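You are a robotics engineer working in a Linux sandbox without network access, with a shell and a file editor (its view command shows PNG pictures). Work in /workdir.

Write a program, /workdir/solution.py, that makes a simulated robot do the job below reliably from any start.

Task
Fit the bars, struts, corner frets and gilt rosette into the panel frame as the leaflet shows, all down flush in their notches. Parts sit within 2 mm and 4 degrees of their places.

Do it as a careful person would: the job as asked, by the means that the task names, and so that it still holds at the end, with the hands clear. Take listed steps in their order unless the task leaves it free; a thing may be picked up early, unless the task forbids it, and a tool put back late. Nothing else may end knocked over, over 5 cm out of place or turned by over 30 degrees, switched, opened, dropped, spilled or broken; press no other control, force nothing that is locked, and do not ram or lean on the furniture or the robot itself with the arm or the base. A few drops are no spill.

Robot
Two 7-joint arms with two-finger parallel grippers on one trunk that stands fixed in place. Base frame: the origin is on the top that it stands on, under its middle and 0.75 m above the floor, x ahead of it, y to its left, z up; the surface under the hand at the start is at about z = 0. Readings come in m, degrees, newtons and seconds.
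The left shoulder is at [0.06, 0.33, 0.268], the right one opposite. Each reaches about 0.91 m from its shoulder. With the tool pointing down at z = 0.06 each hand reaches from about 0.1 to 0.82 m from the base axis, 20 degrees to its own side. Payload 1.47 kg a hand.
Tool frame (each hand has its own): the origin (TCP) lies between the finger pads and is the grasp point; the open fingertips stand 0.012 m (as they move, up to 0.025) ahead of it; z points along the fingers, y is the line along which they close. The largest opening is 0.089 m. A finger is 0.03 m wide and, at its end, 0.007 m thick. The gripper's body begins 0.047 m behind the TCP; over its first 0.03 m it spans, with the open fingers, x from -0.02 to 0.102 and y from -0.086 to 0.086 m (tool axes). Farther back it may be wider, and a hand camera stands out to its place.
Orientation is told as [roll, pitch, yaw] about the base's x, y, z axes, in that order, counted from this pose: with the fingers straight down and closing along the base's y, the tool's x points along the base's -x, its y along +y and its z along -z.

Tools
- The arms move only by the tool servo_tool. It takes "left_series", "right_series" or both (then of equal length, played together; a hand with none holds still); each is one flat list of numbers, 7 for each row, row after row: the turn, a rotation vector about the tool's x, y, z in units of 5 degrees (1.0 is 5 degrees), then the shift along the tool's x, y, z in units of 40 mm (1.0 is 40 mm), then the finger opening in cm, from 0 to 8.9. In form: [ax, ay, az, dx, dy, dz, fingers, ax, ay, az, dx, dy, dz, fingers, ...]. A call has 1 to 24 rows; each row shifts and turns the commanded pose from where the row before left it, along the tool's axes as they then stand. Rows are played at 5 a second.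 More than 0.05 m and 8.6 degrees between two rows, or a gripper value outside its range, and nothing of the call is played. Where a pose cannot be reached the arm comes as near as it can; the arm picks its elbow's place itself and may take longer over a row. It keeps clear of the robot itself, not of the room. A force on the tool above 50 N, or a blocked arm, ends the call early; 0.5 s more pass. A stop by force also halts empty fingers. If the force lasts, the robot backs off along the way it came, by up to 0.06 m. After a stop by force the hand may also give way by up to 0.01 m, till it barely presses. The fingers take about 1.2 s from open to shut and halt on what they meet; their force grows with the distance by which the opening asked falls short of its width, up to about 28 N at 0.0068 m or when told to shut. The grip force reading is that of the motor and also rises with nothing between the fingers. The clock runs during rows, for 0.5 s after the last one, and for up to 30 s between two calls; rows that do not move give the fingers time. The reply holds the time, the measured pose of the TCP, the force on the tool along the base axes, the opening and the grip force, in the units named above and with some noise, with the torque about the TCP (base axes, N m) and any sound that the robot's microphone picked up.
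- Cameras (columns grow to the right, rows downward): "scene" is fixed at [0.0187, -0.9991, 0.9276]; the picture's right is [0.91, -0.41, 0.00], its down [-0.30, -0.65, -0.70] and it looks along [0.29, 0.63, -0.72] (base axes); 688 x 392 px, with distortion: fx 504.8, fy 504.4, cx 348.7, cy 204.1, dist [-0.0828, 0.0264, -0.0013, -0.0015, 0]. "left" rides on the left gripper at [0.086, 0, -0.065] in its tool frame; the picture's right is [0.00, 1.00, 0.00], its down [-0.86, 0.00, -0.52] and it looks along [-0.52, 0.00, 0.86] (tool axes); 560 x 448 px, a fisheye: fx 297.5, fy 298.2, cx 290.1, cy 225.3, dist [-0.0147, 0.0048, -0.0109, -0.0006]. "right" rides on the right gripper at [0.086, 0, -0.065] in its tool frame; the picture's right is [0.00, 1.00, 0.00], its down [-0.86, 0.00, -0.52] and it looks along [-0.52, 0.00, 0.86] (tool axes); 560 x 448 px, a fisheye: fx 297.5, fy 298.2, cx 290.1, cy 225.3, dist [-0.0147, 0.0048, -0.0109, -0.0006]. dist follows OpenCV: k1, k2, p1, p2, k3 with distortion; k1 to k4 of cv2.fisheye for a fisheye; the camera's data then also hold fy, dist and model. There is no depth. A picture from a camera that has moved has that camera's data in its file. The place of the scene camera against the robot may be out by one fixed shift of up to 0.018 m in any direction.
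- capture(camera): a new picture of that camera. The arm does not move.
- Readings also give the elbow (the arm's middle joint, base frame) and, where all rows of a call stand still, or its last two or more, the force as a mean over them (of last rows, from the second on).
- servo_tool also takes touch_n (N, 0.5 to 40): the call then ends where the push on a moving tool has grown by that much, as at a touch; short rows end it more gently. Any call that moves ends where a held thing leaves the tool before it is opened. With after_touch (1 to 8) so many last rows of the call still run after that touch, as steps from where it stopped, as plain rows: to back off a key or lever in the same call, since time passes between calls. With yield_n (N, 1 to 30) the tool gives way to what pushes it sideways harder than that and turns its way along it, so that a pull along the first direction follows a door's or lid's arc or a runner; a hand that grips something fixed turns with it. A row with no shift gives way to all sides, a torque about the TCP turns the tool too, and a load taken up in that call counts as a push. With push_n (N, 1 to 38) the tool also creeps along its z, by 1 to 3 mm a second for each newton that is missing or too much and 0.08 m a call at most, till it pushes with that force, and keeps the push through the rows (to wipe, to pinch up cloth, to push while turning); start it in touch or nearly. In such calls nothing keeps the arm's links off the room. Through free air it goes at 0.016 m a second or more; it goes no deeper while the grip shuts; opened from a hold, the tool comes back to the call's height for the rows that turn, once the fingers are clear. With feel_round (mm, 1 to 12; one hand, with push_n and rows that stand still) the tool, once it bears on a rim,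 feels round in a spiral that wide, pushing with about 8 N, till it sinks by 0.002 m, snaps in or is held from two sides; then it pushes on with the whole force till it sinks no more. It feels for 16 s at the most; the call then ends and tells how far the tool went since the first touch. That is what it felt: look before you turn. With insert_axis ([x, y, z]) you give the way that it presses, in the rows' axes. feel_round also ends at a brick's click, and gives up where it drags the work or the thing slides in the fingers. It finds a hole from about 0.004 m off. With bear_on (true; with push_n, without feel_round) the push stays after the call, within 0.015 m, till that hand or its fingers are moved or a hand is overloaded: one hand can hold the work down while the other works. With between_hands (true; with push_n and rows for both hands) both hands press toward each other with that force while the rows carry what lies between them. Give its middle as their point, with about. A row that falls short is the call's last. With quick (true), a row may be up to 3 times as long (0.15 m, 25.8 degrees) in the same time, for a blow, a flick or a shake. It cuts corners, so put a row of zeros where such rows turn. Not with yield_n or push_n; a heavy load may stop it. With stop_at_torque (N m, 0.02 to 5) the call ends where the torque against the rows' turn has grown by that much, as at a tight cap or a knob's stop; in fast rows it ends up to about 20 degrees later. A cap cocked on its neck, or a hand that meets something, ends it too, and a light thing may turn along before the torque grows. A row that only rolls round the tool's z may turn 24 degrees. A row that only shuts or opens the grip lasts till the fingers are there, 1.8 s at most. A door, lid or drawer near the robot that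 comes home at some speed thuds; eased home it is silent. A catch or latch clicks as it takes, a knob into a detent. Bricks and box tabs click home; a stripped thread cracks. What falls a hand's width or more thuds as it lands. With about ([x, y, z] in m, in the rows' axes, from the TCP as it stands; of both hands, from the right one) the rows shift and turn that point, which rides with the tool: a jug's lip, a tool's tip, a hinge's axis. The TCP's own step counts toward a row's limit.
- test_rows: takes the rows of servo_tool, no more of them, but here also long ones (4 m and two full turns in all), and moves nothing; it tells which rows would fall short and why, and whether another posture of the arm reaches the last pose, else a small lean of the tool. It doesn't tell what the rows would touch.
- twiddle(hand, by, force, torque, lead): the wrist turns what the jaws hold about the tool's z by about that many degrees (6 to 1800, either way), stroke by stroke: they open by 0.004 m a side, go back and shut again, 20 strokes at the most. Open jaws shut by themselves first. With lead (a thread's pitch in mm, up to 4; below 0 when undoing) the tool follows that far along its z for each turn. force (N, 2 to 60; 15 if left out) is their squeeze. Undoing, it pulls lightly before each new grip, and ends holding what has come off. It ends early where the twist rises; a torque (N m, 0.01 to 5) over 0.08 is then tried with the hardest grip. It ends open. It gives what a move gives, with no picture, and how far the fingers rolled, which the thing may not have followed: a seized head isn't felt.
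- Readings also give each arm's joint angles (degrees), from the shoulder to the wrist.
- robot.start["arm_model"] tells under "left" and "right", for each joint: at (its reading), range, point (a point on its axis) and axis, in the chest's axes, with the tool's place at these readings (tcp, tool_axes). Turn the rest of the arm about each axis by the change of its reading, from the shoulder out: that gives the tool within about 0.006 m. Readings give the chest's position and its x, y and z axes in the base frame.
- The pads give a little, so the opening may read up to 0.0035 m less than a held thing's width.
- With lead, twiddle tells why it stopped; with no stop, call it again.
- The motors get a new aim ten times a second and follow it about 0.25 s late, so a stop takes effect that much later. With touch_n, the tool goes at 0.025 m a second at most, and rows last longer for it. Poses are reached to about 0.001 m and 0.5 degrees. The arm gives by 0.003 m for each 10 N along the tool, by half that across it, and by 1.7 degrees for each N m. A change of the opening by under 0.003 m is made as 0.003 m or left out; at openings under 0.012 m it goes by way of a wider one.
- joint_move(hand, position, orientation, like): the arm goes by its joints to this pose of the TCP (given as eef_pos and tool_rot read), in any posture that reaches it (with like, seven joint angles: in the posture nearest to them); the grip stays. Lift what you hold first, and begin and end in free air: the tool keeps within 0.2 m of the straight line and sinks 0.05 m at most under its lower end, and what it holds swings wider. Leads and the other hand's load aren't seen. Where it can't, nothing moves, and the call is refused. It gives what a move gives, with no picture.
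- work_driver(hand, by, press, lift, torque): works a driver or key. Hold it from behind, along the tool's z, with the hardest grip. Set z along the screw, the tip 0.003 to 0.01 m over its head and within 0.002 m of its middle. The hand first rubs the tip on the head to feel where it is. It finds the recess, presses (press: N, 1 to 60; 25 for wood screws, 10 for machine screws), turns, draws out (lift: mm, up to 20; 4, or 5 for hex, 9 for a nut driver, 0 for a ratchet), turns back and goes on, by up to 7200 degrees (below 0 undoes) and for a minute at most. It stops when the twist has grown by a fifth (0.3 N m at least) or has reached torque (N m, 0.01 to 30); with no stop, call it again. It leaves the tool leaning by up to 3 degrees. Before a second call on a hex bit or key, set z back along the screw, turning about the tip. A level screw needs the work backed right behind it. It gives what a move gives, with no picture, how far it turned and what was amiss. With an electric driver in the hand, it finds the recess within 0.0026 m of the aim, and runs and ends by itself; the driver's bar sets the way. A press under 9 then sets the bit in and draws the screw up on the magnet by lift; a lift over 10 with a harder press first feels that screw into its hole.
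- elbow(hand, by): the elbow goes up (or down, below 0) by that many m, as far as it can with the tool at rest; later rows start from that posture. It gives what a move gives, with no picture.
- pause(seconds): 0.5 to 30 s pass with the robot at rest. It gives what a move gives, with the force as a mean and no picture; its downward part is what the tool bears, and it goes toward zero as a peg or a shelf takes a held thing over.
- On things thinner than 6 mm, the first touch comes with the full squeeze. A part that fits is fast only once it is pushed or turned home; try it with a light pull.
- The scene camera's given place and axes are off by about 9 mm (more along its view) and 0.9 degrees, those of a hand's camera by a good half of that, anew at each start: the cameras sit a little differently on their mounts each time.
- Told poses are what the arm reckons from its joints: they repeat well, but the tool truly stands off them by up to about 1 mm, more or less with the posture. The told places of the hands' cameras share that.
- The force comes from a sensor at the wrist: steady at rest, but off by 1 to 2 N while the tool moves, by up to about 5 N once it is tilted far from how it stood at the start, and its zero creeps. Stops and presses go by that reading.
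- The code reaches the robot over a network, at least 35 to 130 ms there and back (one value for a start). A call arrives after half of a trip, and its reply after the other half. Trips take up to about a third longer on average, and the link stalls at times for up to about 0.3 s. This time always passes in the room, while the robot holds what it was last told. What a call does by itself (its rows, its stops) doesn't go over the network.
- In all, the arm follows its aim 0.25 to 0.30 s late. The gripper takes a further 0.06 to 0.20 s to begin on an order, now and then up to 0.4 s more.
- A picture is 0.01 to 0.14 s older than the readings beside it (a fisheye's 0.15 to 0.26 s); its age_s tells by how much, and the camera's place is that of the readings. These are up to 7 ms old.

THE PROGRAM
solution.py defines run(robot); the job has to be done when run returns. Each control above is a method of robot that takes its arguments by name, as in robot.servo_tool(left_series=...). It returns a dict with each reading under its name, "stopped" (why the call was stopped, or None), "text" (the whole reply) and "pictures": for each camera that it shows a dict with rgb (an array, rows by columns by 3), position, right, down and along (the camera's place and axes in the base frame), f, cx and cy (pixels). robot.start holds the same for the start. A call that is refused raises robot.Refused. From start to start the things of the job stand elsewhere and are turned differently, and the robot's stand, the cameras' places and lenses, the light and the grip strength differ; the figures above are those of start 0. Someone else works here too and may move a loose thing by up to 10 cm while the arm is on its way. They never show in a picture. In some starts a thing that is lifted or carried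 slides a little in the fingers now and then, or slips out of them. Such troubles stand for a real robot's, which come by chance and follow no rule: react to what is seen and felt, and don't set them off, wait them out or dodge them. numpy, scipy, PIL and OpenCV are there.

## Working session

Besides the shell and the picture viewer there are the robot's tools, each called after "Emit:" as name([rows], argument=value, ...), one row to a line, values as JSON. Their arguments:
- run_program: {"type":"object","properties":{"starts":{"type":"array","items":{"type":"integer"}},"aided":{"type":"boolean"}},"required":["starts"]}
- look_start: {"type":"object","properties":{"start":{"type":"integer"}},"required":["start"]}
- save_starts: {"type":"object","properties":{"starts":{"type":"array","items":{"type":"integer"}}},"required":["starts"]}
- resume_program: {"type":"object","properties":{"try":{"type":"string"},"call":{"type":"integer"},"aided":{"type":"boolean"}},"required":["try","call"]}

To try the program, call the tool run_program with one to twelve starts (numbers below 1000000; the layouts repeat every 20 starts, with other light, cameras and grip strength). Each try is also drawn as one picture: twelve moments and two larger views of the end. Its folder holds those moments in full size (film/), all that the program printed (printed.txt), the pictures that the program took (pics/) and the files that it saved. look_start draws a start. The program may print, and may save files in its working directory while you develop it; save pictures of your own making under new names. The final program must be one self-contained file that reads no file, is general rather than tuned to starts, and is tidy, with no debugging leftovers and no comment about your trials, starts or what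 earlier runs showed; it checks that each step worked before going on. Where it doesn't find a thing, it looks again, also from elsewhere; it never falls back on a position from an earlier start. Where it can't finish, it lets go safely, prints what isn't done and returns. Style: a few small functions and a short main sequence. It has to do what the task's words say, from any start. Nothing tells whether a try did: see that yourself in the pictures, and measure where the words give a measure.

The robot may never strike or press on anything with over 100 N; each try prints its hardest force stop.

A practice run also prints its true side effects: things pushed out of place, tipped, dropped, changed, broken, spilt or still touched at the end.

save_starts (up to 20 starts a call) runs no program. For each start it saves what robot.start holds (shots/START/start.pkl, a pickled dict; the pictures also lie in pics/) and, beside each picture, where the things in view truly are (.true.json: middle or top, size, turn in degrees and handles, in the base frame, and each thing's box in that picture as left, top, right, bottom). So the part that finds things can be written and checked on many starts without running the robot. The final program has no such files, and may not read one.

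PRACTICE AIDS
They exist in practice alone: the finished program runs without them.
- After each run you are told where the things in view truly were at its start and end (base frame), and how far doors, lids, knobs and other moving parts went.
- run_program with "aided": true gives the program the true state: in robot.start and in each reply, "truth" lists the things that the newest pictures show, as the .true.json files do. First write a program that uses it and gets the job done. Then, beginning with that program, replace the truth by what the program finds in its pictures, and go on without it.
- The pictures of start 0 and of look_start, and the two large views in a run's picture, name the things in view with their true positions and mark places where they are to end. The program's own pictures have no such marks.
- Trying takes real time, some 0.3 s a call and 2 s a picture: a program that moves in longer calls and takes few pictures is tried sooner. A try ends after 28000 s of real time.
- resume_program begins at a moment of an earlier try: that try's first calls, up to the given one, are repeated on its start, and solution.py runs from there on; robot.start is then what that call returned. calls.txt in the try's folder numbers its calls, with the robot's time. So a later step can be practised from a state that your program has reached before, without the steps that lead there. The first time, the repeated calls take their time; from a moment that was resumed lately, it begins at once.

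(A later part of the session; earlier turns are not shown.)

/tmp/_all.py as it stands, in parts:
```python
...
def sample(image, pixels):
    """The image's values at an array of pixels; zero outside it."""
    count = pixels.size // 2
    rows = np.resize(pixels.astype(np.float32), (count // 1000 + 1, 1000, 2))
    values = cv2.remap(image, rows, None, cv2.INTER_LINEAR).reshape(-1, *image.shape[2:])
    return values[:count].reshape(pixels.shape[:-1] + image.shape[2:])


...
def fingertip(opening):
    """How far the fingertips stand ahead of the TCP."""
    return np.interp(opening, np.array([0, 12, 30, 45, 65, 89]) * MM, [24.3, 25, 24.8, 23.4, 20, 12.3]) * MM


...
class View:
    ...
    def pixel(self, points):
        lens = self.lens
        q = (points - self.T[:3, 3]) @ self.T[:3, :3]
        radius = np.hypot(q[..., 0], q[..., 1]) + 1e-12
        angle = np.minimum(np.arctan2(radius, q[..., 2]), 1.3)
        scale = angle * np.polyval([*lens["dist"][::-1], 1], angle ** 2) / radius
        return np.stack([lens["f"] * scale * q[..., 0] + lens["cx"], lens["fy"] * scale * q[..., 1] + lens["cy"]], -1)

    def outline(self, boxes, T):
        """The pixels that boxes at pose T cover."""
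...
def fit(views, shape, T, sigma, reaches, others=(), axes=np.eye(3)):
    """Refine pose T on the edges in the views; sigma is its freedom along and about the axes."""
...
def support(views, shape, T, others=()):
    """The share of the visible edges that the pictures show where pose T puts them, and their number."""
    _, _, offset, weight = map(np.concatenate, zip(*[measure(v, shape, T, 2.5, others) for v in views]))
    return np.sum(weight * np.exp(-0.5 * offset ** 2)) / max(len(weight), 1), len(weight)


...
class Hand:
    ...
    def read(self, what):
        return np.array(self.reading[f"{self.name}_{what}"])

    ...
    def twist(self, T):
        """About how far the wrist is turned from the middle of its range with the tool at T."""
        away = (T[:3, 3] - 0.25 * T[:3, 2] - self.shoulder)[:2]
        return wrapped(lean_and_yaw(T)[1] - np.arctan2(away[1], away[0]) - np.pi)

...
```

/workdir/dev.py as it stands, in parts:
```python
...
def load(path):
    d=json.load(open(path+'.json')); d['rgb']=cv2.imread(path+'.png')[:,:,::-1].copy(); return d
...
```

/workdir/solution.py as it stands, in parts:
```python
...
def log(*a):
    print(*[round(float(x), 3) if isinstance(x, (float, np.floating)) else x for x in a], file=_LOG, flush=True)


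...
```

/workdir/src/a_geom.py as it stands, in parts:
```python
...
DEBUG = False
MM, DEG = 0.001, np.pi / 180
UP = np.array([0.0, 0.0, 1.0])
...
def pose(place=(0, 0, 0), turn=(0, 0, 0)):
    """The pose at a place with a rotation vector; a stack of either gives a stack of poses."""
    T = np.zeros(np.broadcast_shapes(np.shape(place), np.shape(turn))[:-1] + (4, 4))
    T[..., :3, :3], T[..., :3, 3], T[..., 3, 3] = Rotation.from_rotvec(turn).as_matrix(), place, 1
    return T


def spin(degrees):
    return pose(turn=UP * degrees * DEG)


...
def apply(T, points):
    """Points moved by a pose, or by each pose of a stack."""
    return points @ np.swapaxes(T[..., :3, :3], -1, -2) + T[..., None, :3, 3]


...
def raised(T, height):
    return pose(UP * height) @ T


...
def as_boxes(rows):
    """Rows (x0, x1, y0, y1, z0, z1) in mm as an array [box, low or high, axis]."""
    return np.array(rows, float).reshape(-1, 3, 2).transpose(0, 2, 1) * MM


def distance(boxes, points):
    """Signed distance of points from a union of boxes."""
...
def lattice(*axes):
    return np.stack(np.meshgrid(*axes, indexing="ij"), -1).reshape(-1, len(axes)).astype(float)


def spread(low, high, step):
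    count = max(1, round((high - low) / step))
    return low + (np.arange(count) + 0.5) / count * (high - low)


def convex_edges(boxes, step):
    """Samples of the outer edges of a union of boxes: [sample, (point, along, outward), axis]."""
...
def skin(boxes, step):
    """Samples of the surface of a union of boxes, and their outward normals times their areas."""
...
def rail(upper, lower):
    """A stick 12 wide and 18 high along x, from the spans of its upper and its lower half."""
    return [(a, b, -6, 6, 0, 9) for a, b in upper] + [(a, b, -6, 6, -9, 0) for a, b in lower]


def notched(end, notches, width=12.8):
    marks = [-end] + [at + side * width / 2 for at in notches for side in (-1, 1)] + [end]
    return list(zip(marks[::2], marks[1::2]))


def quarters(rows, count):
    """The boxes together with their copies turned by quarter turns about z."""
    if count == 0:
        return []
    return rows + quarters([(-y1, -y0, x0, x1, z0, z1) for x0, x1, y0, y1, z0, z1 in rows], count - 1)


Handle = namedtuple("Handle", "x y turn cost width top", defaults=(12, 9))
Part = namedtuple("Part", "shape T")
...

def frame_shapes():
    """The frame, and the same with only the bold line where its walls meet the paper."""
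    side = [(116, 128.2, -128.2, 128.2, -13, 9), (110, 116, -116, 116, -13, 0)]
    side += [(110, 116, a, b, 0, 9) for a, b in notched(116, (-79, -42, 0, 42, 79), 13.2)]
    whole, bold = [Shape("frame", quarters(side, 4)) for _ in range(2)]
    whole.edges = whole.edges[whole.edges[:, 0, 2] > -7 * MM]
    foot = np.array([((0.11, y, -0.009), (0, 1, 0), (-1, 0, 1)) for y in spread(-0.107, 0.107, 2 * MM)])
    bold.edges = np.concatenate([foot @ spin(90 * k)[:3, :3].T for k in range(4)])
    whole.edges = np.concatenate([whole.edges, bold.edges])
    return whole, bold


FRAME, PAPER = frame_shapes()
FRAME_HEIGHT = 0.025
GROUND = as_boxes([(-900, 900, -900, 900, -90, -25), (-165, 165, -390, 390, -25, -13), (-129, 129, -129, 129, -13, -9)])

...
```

View /workdir/v/t.png

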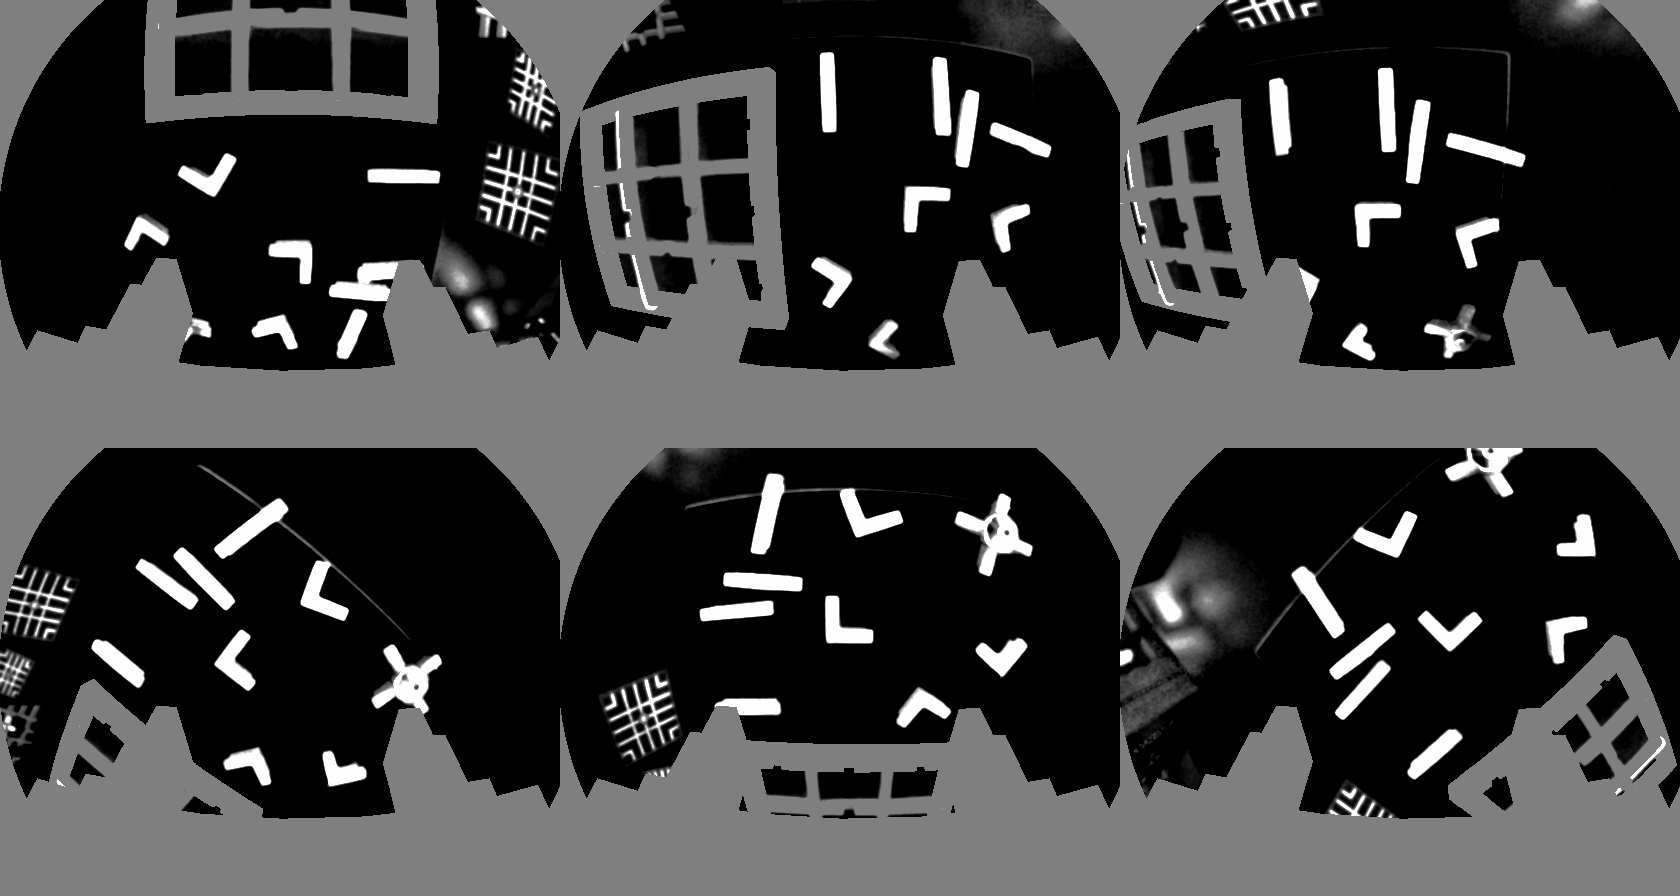

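```bash
cd /workdir; cp -r src src_v1; python - <<'EOF'
p='src/a_geom.py'; s=open(p).read()
a=s.index('Handle = namedtuple'); b=s.index('def frame_shapes')
s=s[:a]+'''def pinch(x, y, turn, cost, width=12, z=4.5):
    """Two faces for the pads, width apart round (x, y, z); at turn 0 the fingers shut along y."""
    return Pinch(np.array([x, y, z]) * MM, spin(turn)[:3, 1], width * MM, cost)


Pinch = namedtuple("Pinch", "centre axis width cost")
Part = namedtuple("Part", "shape T")


class Shape:
    """A thing made of boxes, with its origin at the middle height of the finished lattice.

    Places are where it belongs in the frame, twins the turns that leave it looking the same,
    overturns those that leave it looking nearly so, and sides the ways it can lie half overturned.
    """

    def __init__(self, name, rows, rounded=(), pinches=(), places=(), symmetry=1, overturns=(), sides=()):
        self.name, self.pinches = name, pinches
        self.boxes = as_boxes(list(rows) + list(rounded))
        edges = convex_edges(as_boxes(rows), 2.5 * MM)
        self.edges = edges[distance(as_boxes(rounded), edges[:, 0]) > 2 * MM]
        self.skin, self.normals = skin(self.boxes, 7 * MM)
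        self.middle = self.skin.mean(0)
        self.places = [spin(turn) @ pose((x * MM, y * MM, 0)) for x, y, turn in places]
        self.twins = [spin(360 / symmetry * k) for k in range(symmetry)]
        self.overturns = [pose(turn=np.array(turn) * DEG) for turn in [(0, 0, 0), *overturns]]
        self.sides = [pose(UP * -3 * MM, np.array(turn) * DEG) for turn in sides]


'''+s[b:]
a=s.index('GROUND = ')
s=s[:a]+'''BOARD = as_boxes([(-900, 900, -900, 900, -90, -25), (-165, 165, -390, 390, -25, -13)])
BACKING = as_boxes([(-129, 129, -129, 129, -13, -9)])

ROLLS = [(90, 0, 0), (270, 0, 0), (180, 0, 0)]
BAR_ENDS = [pinch(s * way, 0, 0, cost) for s, cost in ((62, 4), (92, 9)) for way in (1, -1)]
NOTCHED = Shape("notched bar", rail(notched(114.8, (-42, 0, 42)), [(-109.5, 109.5)]),
                pinches=[pinch(21, 0, 0, 0), pinch(-21, 0, 0, 0)] + BAR_ENDS,
                places=[(0, 42, 90), (0, 42, 270)], symmetry=2, overturns=ROLLS)
BRIDGING = Shape("bridging bar", rail(notched(114.8, [0]), notched(109.5, (-42, 42))),
                 pinches=[pinch(15, 0, 0, 0), pinch(-15, 0, 0, 0)] + BAR_ENDS,
                 places=[(0, 42, 0), (0, 42, 180)], symmetry=2, overturns=ROLLS)
STRUT = Shape("strut", rail([(-35.8, 35.8)], [(-30.5, 30.5)]),
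              pinches=[pinch(s, 0, 0, abs(s) / 8) for s in (0, -20, 20)] + [pinch(0, 0, 90, 4, 71.6)],
              places=[(79, 0, turn) for turn in (0, 90, 180, 270)], symmetry=2, overturns=ROLLS, sides=ROLLS[:2])
FRET = Shape("corner fret", rail([(-6, 35.8)], [(-6, 30.5)]) + [(-6, 6, 6, 35.8, 0, 9), (-6, 6, 6, 30.5, -9, 0)],
             pinches=[p for s in (23.5, 27) for p in (pinch(s, 0, 0, s / 8 - 3), pinch(0, s, 90, s / 8 - 3))]
             + [pinch(14.9, 0, 90, 4, 41.8), pinch(0, 14.9, 0, 4, 41.8), pinch(14.9, 14.9, 45, 6, 59.1)],
             places=[(79, 79, turn) for turn in (0, 90, 180, 270)],
             overturns=[(127.28, 127.28, 0)], sides=[(90, 0, 0), (0, -90, 0)])
ROSETTE = Shape("rosette", quarters(rail([(6, 41)], [(6, 35.5)]), 4) + rail([(-6, 6)], [(-6, 6)]),
                rounded=quarters([(10, 17, -10, 10, 9, 20)], 4) + [(-10, 10, -10, 10, 9, 22)],
                pinches=[pinch(0, 0, turn, 0, 37, 15) for turn in (0, 45, 90, 135)]
                + [pinch(35 * x, 35 * y, 90 * y, 5) for x, y in ((1, 0), (0, 1), (-1, 0), (0, -1))],
                places=[(0, 0, 0)], symmetry=4)
ORDER = [NOTCHED, BRIDGING, STRUT, FRET, ROSETTE]
BARS = ORDER[:2]
'''
open(p,'w').write(s)
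EOF
cat > src/c_find.py <<'EOF'


# ---------------------------------------------------------------- finding parts

RANDOM = np.random.default_rng(0)


def paper_colour(view, frame):
    cells = lattice(spread(-0.1, 0.1, 0.008), spread(-0.1, 0.1, 0.008), [-0.009])
    colours = sample(view.image, view.pixel(apply(frame, cells)))
    return np.median(colours[colours[:, 1] >= np.percentile(colours[:, 1], 70)], 0)


def woodiness(view, paper):
    """Per pixel: 1 for red wood or gold, -1 for anything else, 0 where unsure."""
    red, green, blue = 2 * np.log(cv2.GaussianBlur(view.image, (0, 0), 0.8) / paper).transpose(2, 0, 1)
    redder = (red - green) / np.interp(green, [-2.5, -1, 0], [0.4, 0.2, 0.08]) - 1
    golden = np.min([green - blue - 0.4, red - green + 0.1, green + 1.3], 0) / 0.3
    return (np.interp(np.maximum(redder, golden), [-1, 0, 0.4], [-1, 0, 1]) * view.clear).astype(np.float32)


def explain(views, part):
    """Take a known thing out of the views' wood maps."""
    for view in views:
        taken = cv2.dilate(view.outline(part.shape.boxes, part.T).astype(np.uint8), np.ones((3, 3))) > 0
        view.wood[taken & ((view.wood < 0) if part.shape is FRAME else (view.wood > 0))] = 0


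def cover(views, shape, poses, count=np.positive):
    """For each pose, the wood maps summed over the area that the shape would show."""
    points, total = apply(poses, shape.skin), 0
    for view in views:
        rays = apply(inv(poses), view.T[None, :3, 3])[:, 0] - shape.middle
        facing = np.maximum(rays / norm(rays, axis=1, keepdims=True) @ shape.normals.T, 0)
        total = total + (facing * count(sample(view.wood, view.pixel(points)))).sum(1)
    return total * (points[..., 2].min(1) > -4 * MM)


def ground(work, points):
    """Height of the table, board or paper under points."""
    on_board, on_paper = [(np.abs((points - T[:3, 3]) @ T[:3, :2]) < size).all(-1)
                          for T, size in ((work.board, (0.165, 0.39)), (work.frame, 0.11))]
    return 0.012 * on_board + 0.004 * on_paper


def climb(work, views, shape, spot, flat):
    """Poses of the shape through a spot that cover the most wood, by random climbing; the best first."""
    count, middle = 400 if flat else 900, shape.middle
    turns = UP * RANDOM.uniform(-np.pi, np.pi, (count, 1)) if flat else Rotation.random(count, RANDOM).as_rotvec()
    poses = pose(spot, turns) @ pose(-shape.skin[RANDOM.integers(len(shape.skin), size=count)])
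    if flat:
        poses[:, 2, 3] = ground(work, apply(poses, middle[None])[:, 0]) + 9 * MM
    spans = shape.skin.var(0)
    freedom = np.r_[(spans / 0.006 ** 2) ** 0.25, 1 / np.sqrt(spans.sum() - spans)] * ([1, 1, 0, 0, 0, 1] if flat else 1)
    scores = cover(views, shape, poses)
    for size in np.geomspace(5 * MM, 0.8 * MM, 30 if flat else 70):
        best = np.argsort(-scores)[:max(int(count * (size / (10 * MM)) ** 2), 16)]
        poses, scores = poses[best], scores[best]
        steps = RANDOM.uniform(-1, 1, (len(poses), 6)) ** 5 * 4 * size * freedom
        trials = poses @ pose(middle + steps[:, :3], steps[:, 3:]) @ pose(-middle)
        gains = cover(views, shape, trials) - scores
        poses[gains > 0], scores = trials[gains > 0], scores + np.maximum(gains, 0)
    return poses[np.argsort(-scores)]


def distinct(shape, poses, count):
    """The first few poses that differ clearly from each other."""
    kept = []
    for T in poses:
        if all(distance(shape.boxes, apply(inv(other) @ T, shape.skin)).max() > 4 * MM for other in kept):
            kept.append(T)
    return kept[:count]


def refined(views, part, others, flat):
    """The part fitted to its edges; a flat one only slides and turns about the vertical."""
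    others, T = [o for o in others if norm(o.T[:3, 3] - part.T[:3, 3]) < 0.25], part.T
    sigma = np.r_[[2 * MM] * 3, [6 * DEG] * 3] * ([1, 1, 0.1, 1e-3, 1e-3, 1] if flat else 1)
    for reaches in ((5, 4, 3), (3, 2)):
        T = fit(views, part.shape, T, sigma, reaches, others)
    return Part(part.shape, T), *support(views, part.shape, T, others)


def at_rest(work, part):
    """Whether a part can lie so: on the table in front of the leaflet, on the board or on things there."""
    points = apply(part.T, part.shape.skin)
    middle = points.mean(0)
    if any(np.mean(distance(shape.boxes, apply(inv(T), points)) < MM) > 0.5 for shape, T in work.things()):
        return False
    return points[:, 2].min() < (0.037 if ground(work, middle) else 0.004) and middle[0] < work.board[0, 3] + 0.2


def guesses(work, views, spot, flat):
    """Parts that could be the wood at a spot, along with those that look much like them."""
    parts = [Part(shape, T) for shape in ORDER for T in distinct(shape, climb(work, views, shape, spot, flat), 2)]
    areas = np.array([cover(views, shape, T[None])[0] for shape, T in parts])
    parts = [part for part, area in zip(parts, areas) if area > 0.75 * areas.max()]
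    parts += [Part(other, T) for shape, T in parts if shape in BARS for other in BARS if other is not shape]
    return parts if flat else [Part(shape, T @ over) for shape, T in parts for over in shape.overturns]


def identify(work, views, spot):
    """The part that best explains the wood at a spot, or None. Flat and upright is the likeliest."""
    best = 0, None, 0
    for flat in (True, False):
        for guess in guesses(work, views, spot, flat):
            part, edges, count = refined(views, guess, work.things(), flat)
            wood, whole = [cover(views, part.shape, part.T[None], way)[0] for way in (np.positive, np.abs)]
            merit = ((edges - 0.3) * count + wood / 60e-6) * (1 if flat else 0.85) * (1 if part.T[2, 2] > 0.7 else 0.93)
            if DEBUG: print('   ', flat, part.shape.name, part.T[:3, 3] * 1e3, part.T[2, :3], round(wood * 1e6), round(wood / (whole + 1e-9), 2), round(edges, 2), count, round(merit))
            if wood > max(1.7 - 2 * edges, 0.25) * whole and edges > 0.42 and merit > best[0] and at_rest(work, part):
                best = merit, part, edges
        if best[2] > 0.55 and best[1].T[2, 3] > 0.018:
            break
    if best[1]: log('   found', best[1].shape.name, best[1].T[:3, 3] * 1e3, best[1].T[2, :3], best[2])
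    return best[1]


def find_loose(work, views):
    """Note the parts that the views show, apart from the seated ones."""
    work.loose = []
    for view in views:
        view.wood = woodiness(view, work.paper)
    for thing in work.things():
        explain(views, thing)
    cells = lattice(spread(-0.28, 0.195, 5 * MM), spread(-0.2, 0.56, 5 * MM) * work.hand.side, [-0.015, -0.005, 0.005, 0.015])
    cells = apply(work.board, cells)
    pixels = [view.pixel(cells) for view in views]
    ranges = np.array([norm(cells - v.T[:3, 3], axis=1) + 9 * (sample(v.clear, p) < 1) for v, p in zip(views, pixels)])
    used = (ranges <= np.sort(ranges, 0)[5]) & (ranges < 9)
    untried = used.sum(0) >= 2
    for _ in range(35):
        votes = sum(sample(cv2.GaussianBlur(v.wood, (0, 0), 2), p) * u for v, p, u in zip(views, pixels, used))
        votes *= untried / (used.sum(0) + 0.5)
        best = votes.argmax()
        if votes[best] < 0.45:
            break
        if DEBUG: print('spot', cells[best] * 1e3, votes[best], np.nonzero(used[:, best])[0])
        part = identify(work, [view for view, u in zip(views, used[:, best]) if u], cells[best])
        if part:
            work.loose.append(part)
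            explain(views, part)
        untried &= norm((cells - cells[best])[:, :2], axis=1) > (0.005 if part else 0.025)
EOF
cat > src/e_plan.py <<'EOF'


# ---------------------------------------------------------------- choosing a grasp

Grasp = namedtuple("Grasp", "cost part tool width opening target lift")
BODY = np.r_[lattice([-0.02, 0.04, 0.102], [-0.086, 0, 0.086], [-0.047]), lattice([-0.05, 0.11], [-0.06, 0.06], [-0.1]),
             lattice([-0.05, 0.05], [-0.05, 0.05], [-0.18, -0.28])]


def finger_points(width, opening):
    """Points in the tool frame over the room that both fingers need while they shut on that width."""
    tip, inner = fingertip(width), opening / 2
    across = np.linspace(-0.015, 0.015, 7)
    points = np.r_[lattice(across, [inner, inner + 0.007], tip - np.array([0, 5, 10]) * MM),
                   lattice(across, [inner, inner + 0.0115], tip - np.array([17, 25, 33]) * MM),
                   lattice(across[::3], [inner, inner + 0.021], tip - np.array([40, 50]) * MM)]
    return np.r_[points, points * [1, -1, 1]]


def solids(work, but=None):
    """Boxes and poses of all there is to bump into, but for one part."""
    things = [(thing.shape.boxes, thing.T) for thing in work.things() if thing is not but]
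    return things + [(BOARD, work.board), (BACKING, work.frame)]


def clearance(points, solids):
    """Least distance of points from the solids, up to 3 cm."""
    gaps = [0.03]
    for boxes, T in solids:
        local = apply(inv(T), points)
        close = ((boxes[:, 0] < local.max(0) + 0.03) & (boxes[:, 1] > local.min(0) - 0.03)).all(1)
        gaps.append(distance(boxes[close], local).min())
    return min(gaps)


def strain(work, T):
    """A cost for the tool standing at T: for a hard reach, a twisted wrist, a lean, and passing the board's ends."""
    wrist = T[:3, 3] - 0.247 * T[:3, 2] - work.hand.shoulder
    x, y, z = apply(inv(work.board) @ T, BODY).T
    overhang = max((x - 0.17 - 0.4 * z).max(), (np.abs(y) - 0.43 - np.maximum(z - 0.15, 0)).max())
    excesses = [(0.235 - norm(wrist[:2])) / 0.012, (norm(wrist) - 0.62) / 0.012, overhang / 0.02, (0.005 - z.min()) / 0.005,
                (abs(work.hand.twist(T)) / DEG - 135) / 8, (np.arccos(-T[2, 2].clip(-1, 1)) / DEG - 20) / 15]
    return np.sum(np.maximum(excesses, 0) ** 2)


def holds(part):
    """Ways to hold a part as it lies: a cost, the tool's pose in the part's frame, and the width between the pads."""
    shape, down = part.shape, -part.T[2, :3]
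    for (centre, axis, width, cost), way in itertools.product(shape.pinches, (1, -1)):
        if abs(axis @ down) > 0.75:
            continue
        y = axis * way
        x = np.cross(y, down) / norm(np.cross(y, down))
        square = pose(centre, Rotation.from_matrix(np.array([x, y, np.cross(x, y)]).T).as_rotvec())
        cost += (x @ (shape.middle - centre) > 3 * MM) * (1.5 if shape in BARS else -0.5)
        for pitch, depth, aside in itertools.product((0, -12, 12, -25, 25, 42, 60), (9.5, 6.5, 4, 2), (0, -10, 10)):
            tool = square @ pose(turn=(0, pitch * DEG, 0)) @ pose((aside * MM, 0, depth * MM - fingertip(width)))
            yield cost + abs(pitch) / 10 + (9.5 - depth) / 3 + abs(aside) / 5, tool, width


def room_to_take(part, tool, width, others):
    """The cost of a tight squeeze for the open fingers round the part, and the best opening."""
    options = [(np.inf, None)]
    if distance(part.shape.boxes, apply(tool, finger_points(width, width + 5 * MM))).min() > 1.2 * MM:
        for spare, price in ((12 * MM, 0), (8 * MM, 1), (5 * MM, 3)):
            room = clearance(apply(part.T @ tool, finger_points(width, width + spare)), others)
            options += [(price + 2.5 * max(3.5 - room / MM, 0), width + spare)] * bool(room > MM)
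    return min(options)


def release_height(target, tool, width, others):
    """How far above the target a part has to be let go for the fingers to be free there, or None."""
    points = apply(target @ tool, finger_points(width, width + 7 * MM))
    return next((lift for lift in np.arange(8) * MM if clearance(points + UP * lift, others) > 0.4 * MM), None)


def plan_grasp(work, part, targets, best):
    """The cheapest way to take the part to one of the target poses, if it is cheaper than the best so far."""
    others = solids(work, but=part)
    if clearance(apply(raised(part.T, 8 * MM), part.shape.skin), others) < -2 * MM:
        return best
    options = [(cost + strain(work, part.T @ tool) + RANDOM.uniform(0, min(work.setbacks, 4)), tool, width)
               for cost, tool, width in holds(part)]
    for cost, tool, width in sorted(options, key=lambda option: option[0]):
        if cost >= best.cost:
            break
        squeeze, opening = room_to_take(part, tool, width, others)
        for target in targets if cost + squeeze < best.cost else ():
            turning = abs(work.hand.twist(target @ tool) - work.hand.twist(part.T @ tool)) / np.pi
            total = cost + squeeze + strain(work, target @ tool) + turning
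            lift = release_height(target, tool, width, others) if total < best.cost else None
            if lift is not None and total + lift / (3 * MM) < best.cost:
                best = Grasp(total + lift / (3 * MM), part, tool, width, opening, target, lift)
    return best


def free_spots(work, shape, rests, but=None):
    """The roomiest poses for setting a part down on this hand's side of the board, one for each heading."""
    others, spots = solids(work, but)[:-2], []
    middles = lattice([0, -0.04, 0.04, 0.08], np.array([0.22, 0.19, 0.25, 0.28, 0.31, 0.34]) * work.hand.side, [-0.004])
    for rest, turn in itertools.product(rests, range(0, 360, 30)):
        lying = spin(turn) @ rest @ pose(-shape.middle * [1, 1, 0])
        poses = [work.board @ T for T in pose(middles) @ lying if (np.abs(apply(T, shape.skin)[:, :2]) < (0.16, 0.385)).all()]
        rooms = [clearance(apply(T, shape.skin), others) for T in poses]
        spots += [poses[np.argmax(rooms)]] if max(rooms, default=0) > 0.012 else []
    return spots


def plan_next(work, shape):
    """The best grasp to seat a part of this shape; failing a good one, to shift such a part or one in its way."""
    best = Grasp(60, *[None] * 6)
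    parts = [part for part in work.loose if part.shape is shape]
    seats = [work.frame @ place @ twin for place in work.free_places(shape) for twin in shape.twins]
    for part in parts:
        best = plan_grasp(work, part, seats, best)
    to_seat, best = best, best._replace(cost=best.cost - 12)
    near = [other for other in work.loose if other.shape is not shape
            and clearance(apply(other.T, other.shape.skin), [(shape.boxes, part.T) for part in parts]) < 0.015]
    for group in (parts, near):
        for part in group if best.part is to_seat.part and best.cost > 0 else ():
            rests = [np.eye(4)] + part.shape.sides * bool(part.T[2, 2] < -0.5)
            best = plan_grasp(work, part, free_spots(work, part.shape, rests, but=part), best)
    return (to_seat, True) if best.target is to_seat.target else (best, False)
EOF
```

```text
(no output)
```

```bash
cd /workdir; python - <<'EOF'
import json
for s in (0,5,13,19):
    seen={}
    for c in ('scene','left','right'):
        for x in json.load(open(f'/workdir/shots/{s}/pics/000_{c}.true.json'))['things']:
            if x.get('centre') and not any(k in x['name'] for k in ('bar','strut','fret','rosette')): seen[(x['name'],tuple(x['centre']))]=x
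    for x in seen.values(): print(s,{k:v for k,v in x.items() if k!='box'})
EOF
```

```text
0 {'name': 'lattice panel leaflet', 'centre': [0.621, -0.08, 0.133], 'size': [0.42, 0.193, 0.265], 'yaw': -88.0, 'tilt': 0, 'foot_top_z': [0.0, 0.265]}
0 {'name': 'panel frame', 'centre': [0.338, -0.076, 0.023], 'size': [0.258, 0.258, 0.022], 'yaw': -90.0, 'tilt': 0, 'foot_top_z': [0.012, 0.034]}
0 {'name': 'green work board', 'centre': [0.338, -0.076, 0.006], 'size': [0.78, 0.33, 0.012], 'yaw': -90.0, 'tilt': 0, 'foot_top_z': [0.0, 0.012]}
5 {'name': 'panel frame', 'centre': [0.388, 0.024, 0.023], 'size': [0.258, 0.258, 0.022], 'yaw': -90.0, 'tilt': 0, 'foot_top_z': [0.012, 0.034]}
5 {'name': 'green work board', 'centre': [0.388, 0.024, 0.006], 'size': [0.78, 0.33, 0.012], 'yaw': -90.0, 'tilt': 0, 'foot_top_z': [0.0, 0.012]}
5 {'name': 'lattice panel leaflet', 'centre': [0.672, -0.005, 0.133], 'size': [0.42, 0.193, 0.265], 'yaw': -90.0, 'tilt': 0, 'foot_top_z': [0.0, 0.265]}
13 {'name': 'lattice panel leaflet', 'centre': [0.617, -0.056, 0.133], 'size': [0.42, 0.193, 0.265], 'yaw': -92.0, 'tilt': 0, 'foot_top_z': [0.0, 0.265]}
13 {'name': 'panel frame', 'centre': [0.338, -0.026, 0.023], 'size': [0.258, 0.258, 0.022], 'yaw': -90.0, 'tilt': 0, 'foot_top_z': [0.012, 0.034]}
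13 {'name': 'green work board', 'centre': [0.338, -0.026, 0.006], 'size': [0.78, 0.33, 0.012], 'yaw': -90.0, 'tilt': 0, 'foot_top_z': [0.0, 0.012]}
19 {'name': 'panel frame', 'centre': [0.388, -0.026, 0.023], 'size': [0.258, 0.258, 0.022], 'yaw': -90.0, 'tilt': 0, 'foot_top_z': [0.012, 0.034]}
19 {'name': 'green work board', 'centre': [0.388, -0.026, 0.006], 'size': [0.78, 0.33, 0.012], 'yaw': -90.0, 'tilt': 0, 'foot_top_z': [0.0, 0.012]}
19 {'name': 'lattice panel leaflet', 'centre': [0.669, -0.076, 0.133], 'size': [0.42, 0.193, 0.265], 'yaw': -91.0, 'tilt': 0, 'foot_top_z': [0.0, 0.265]}
```

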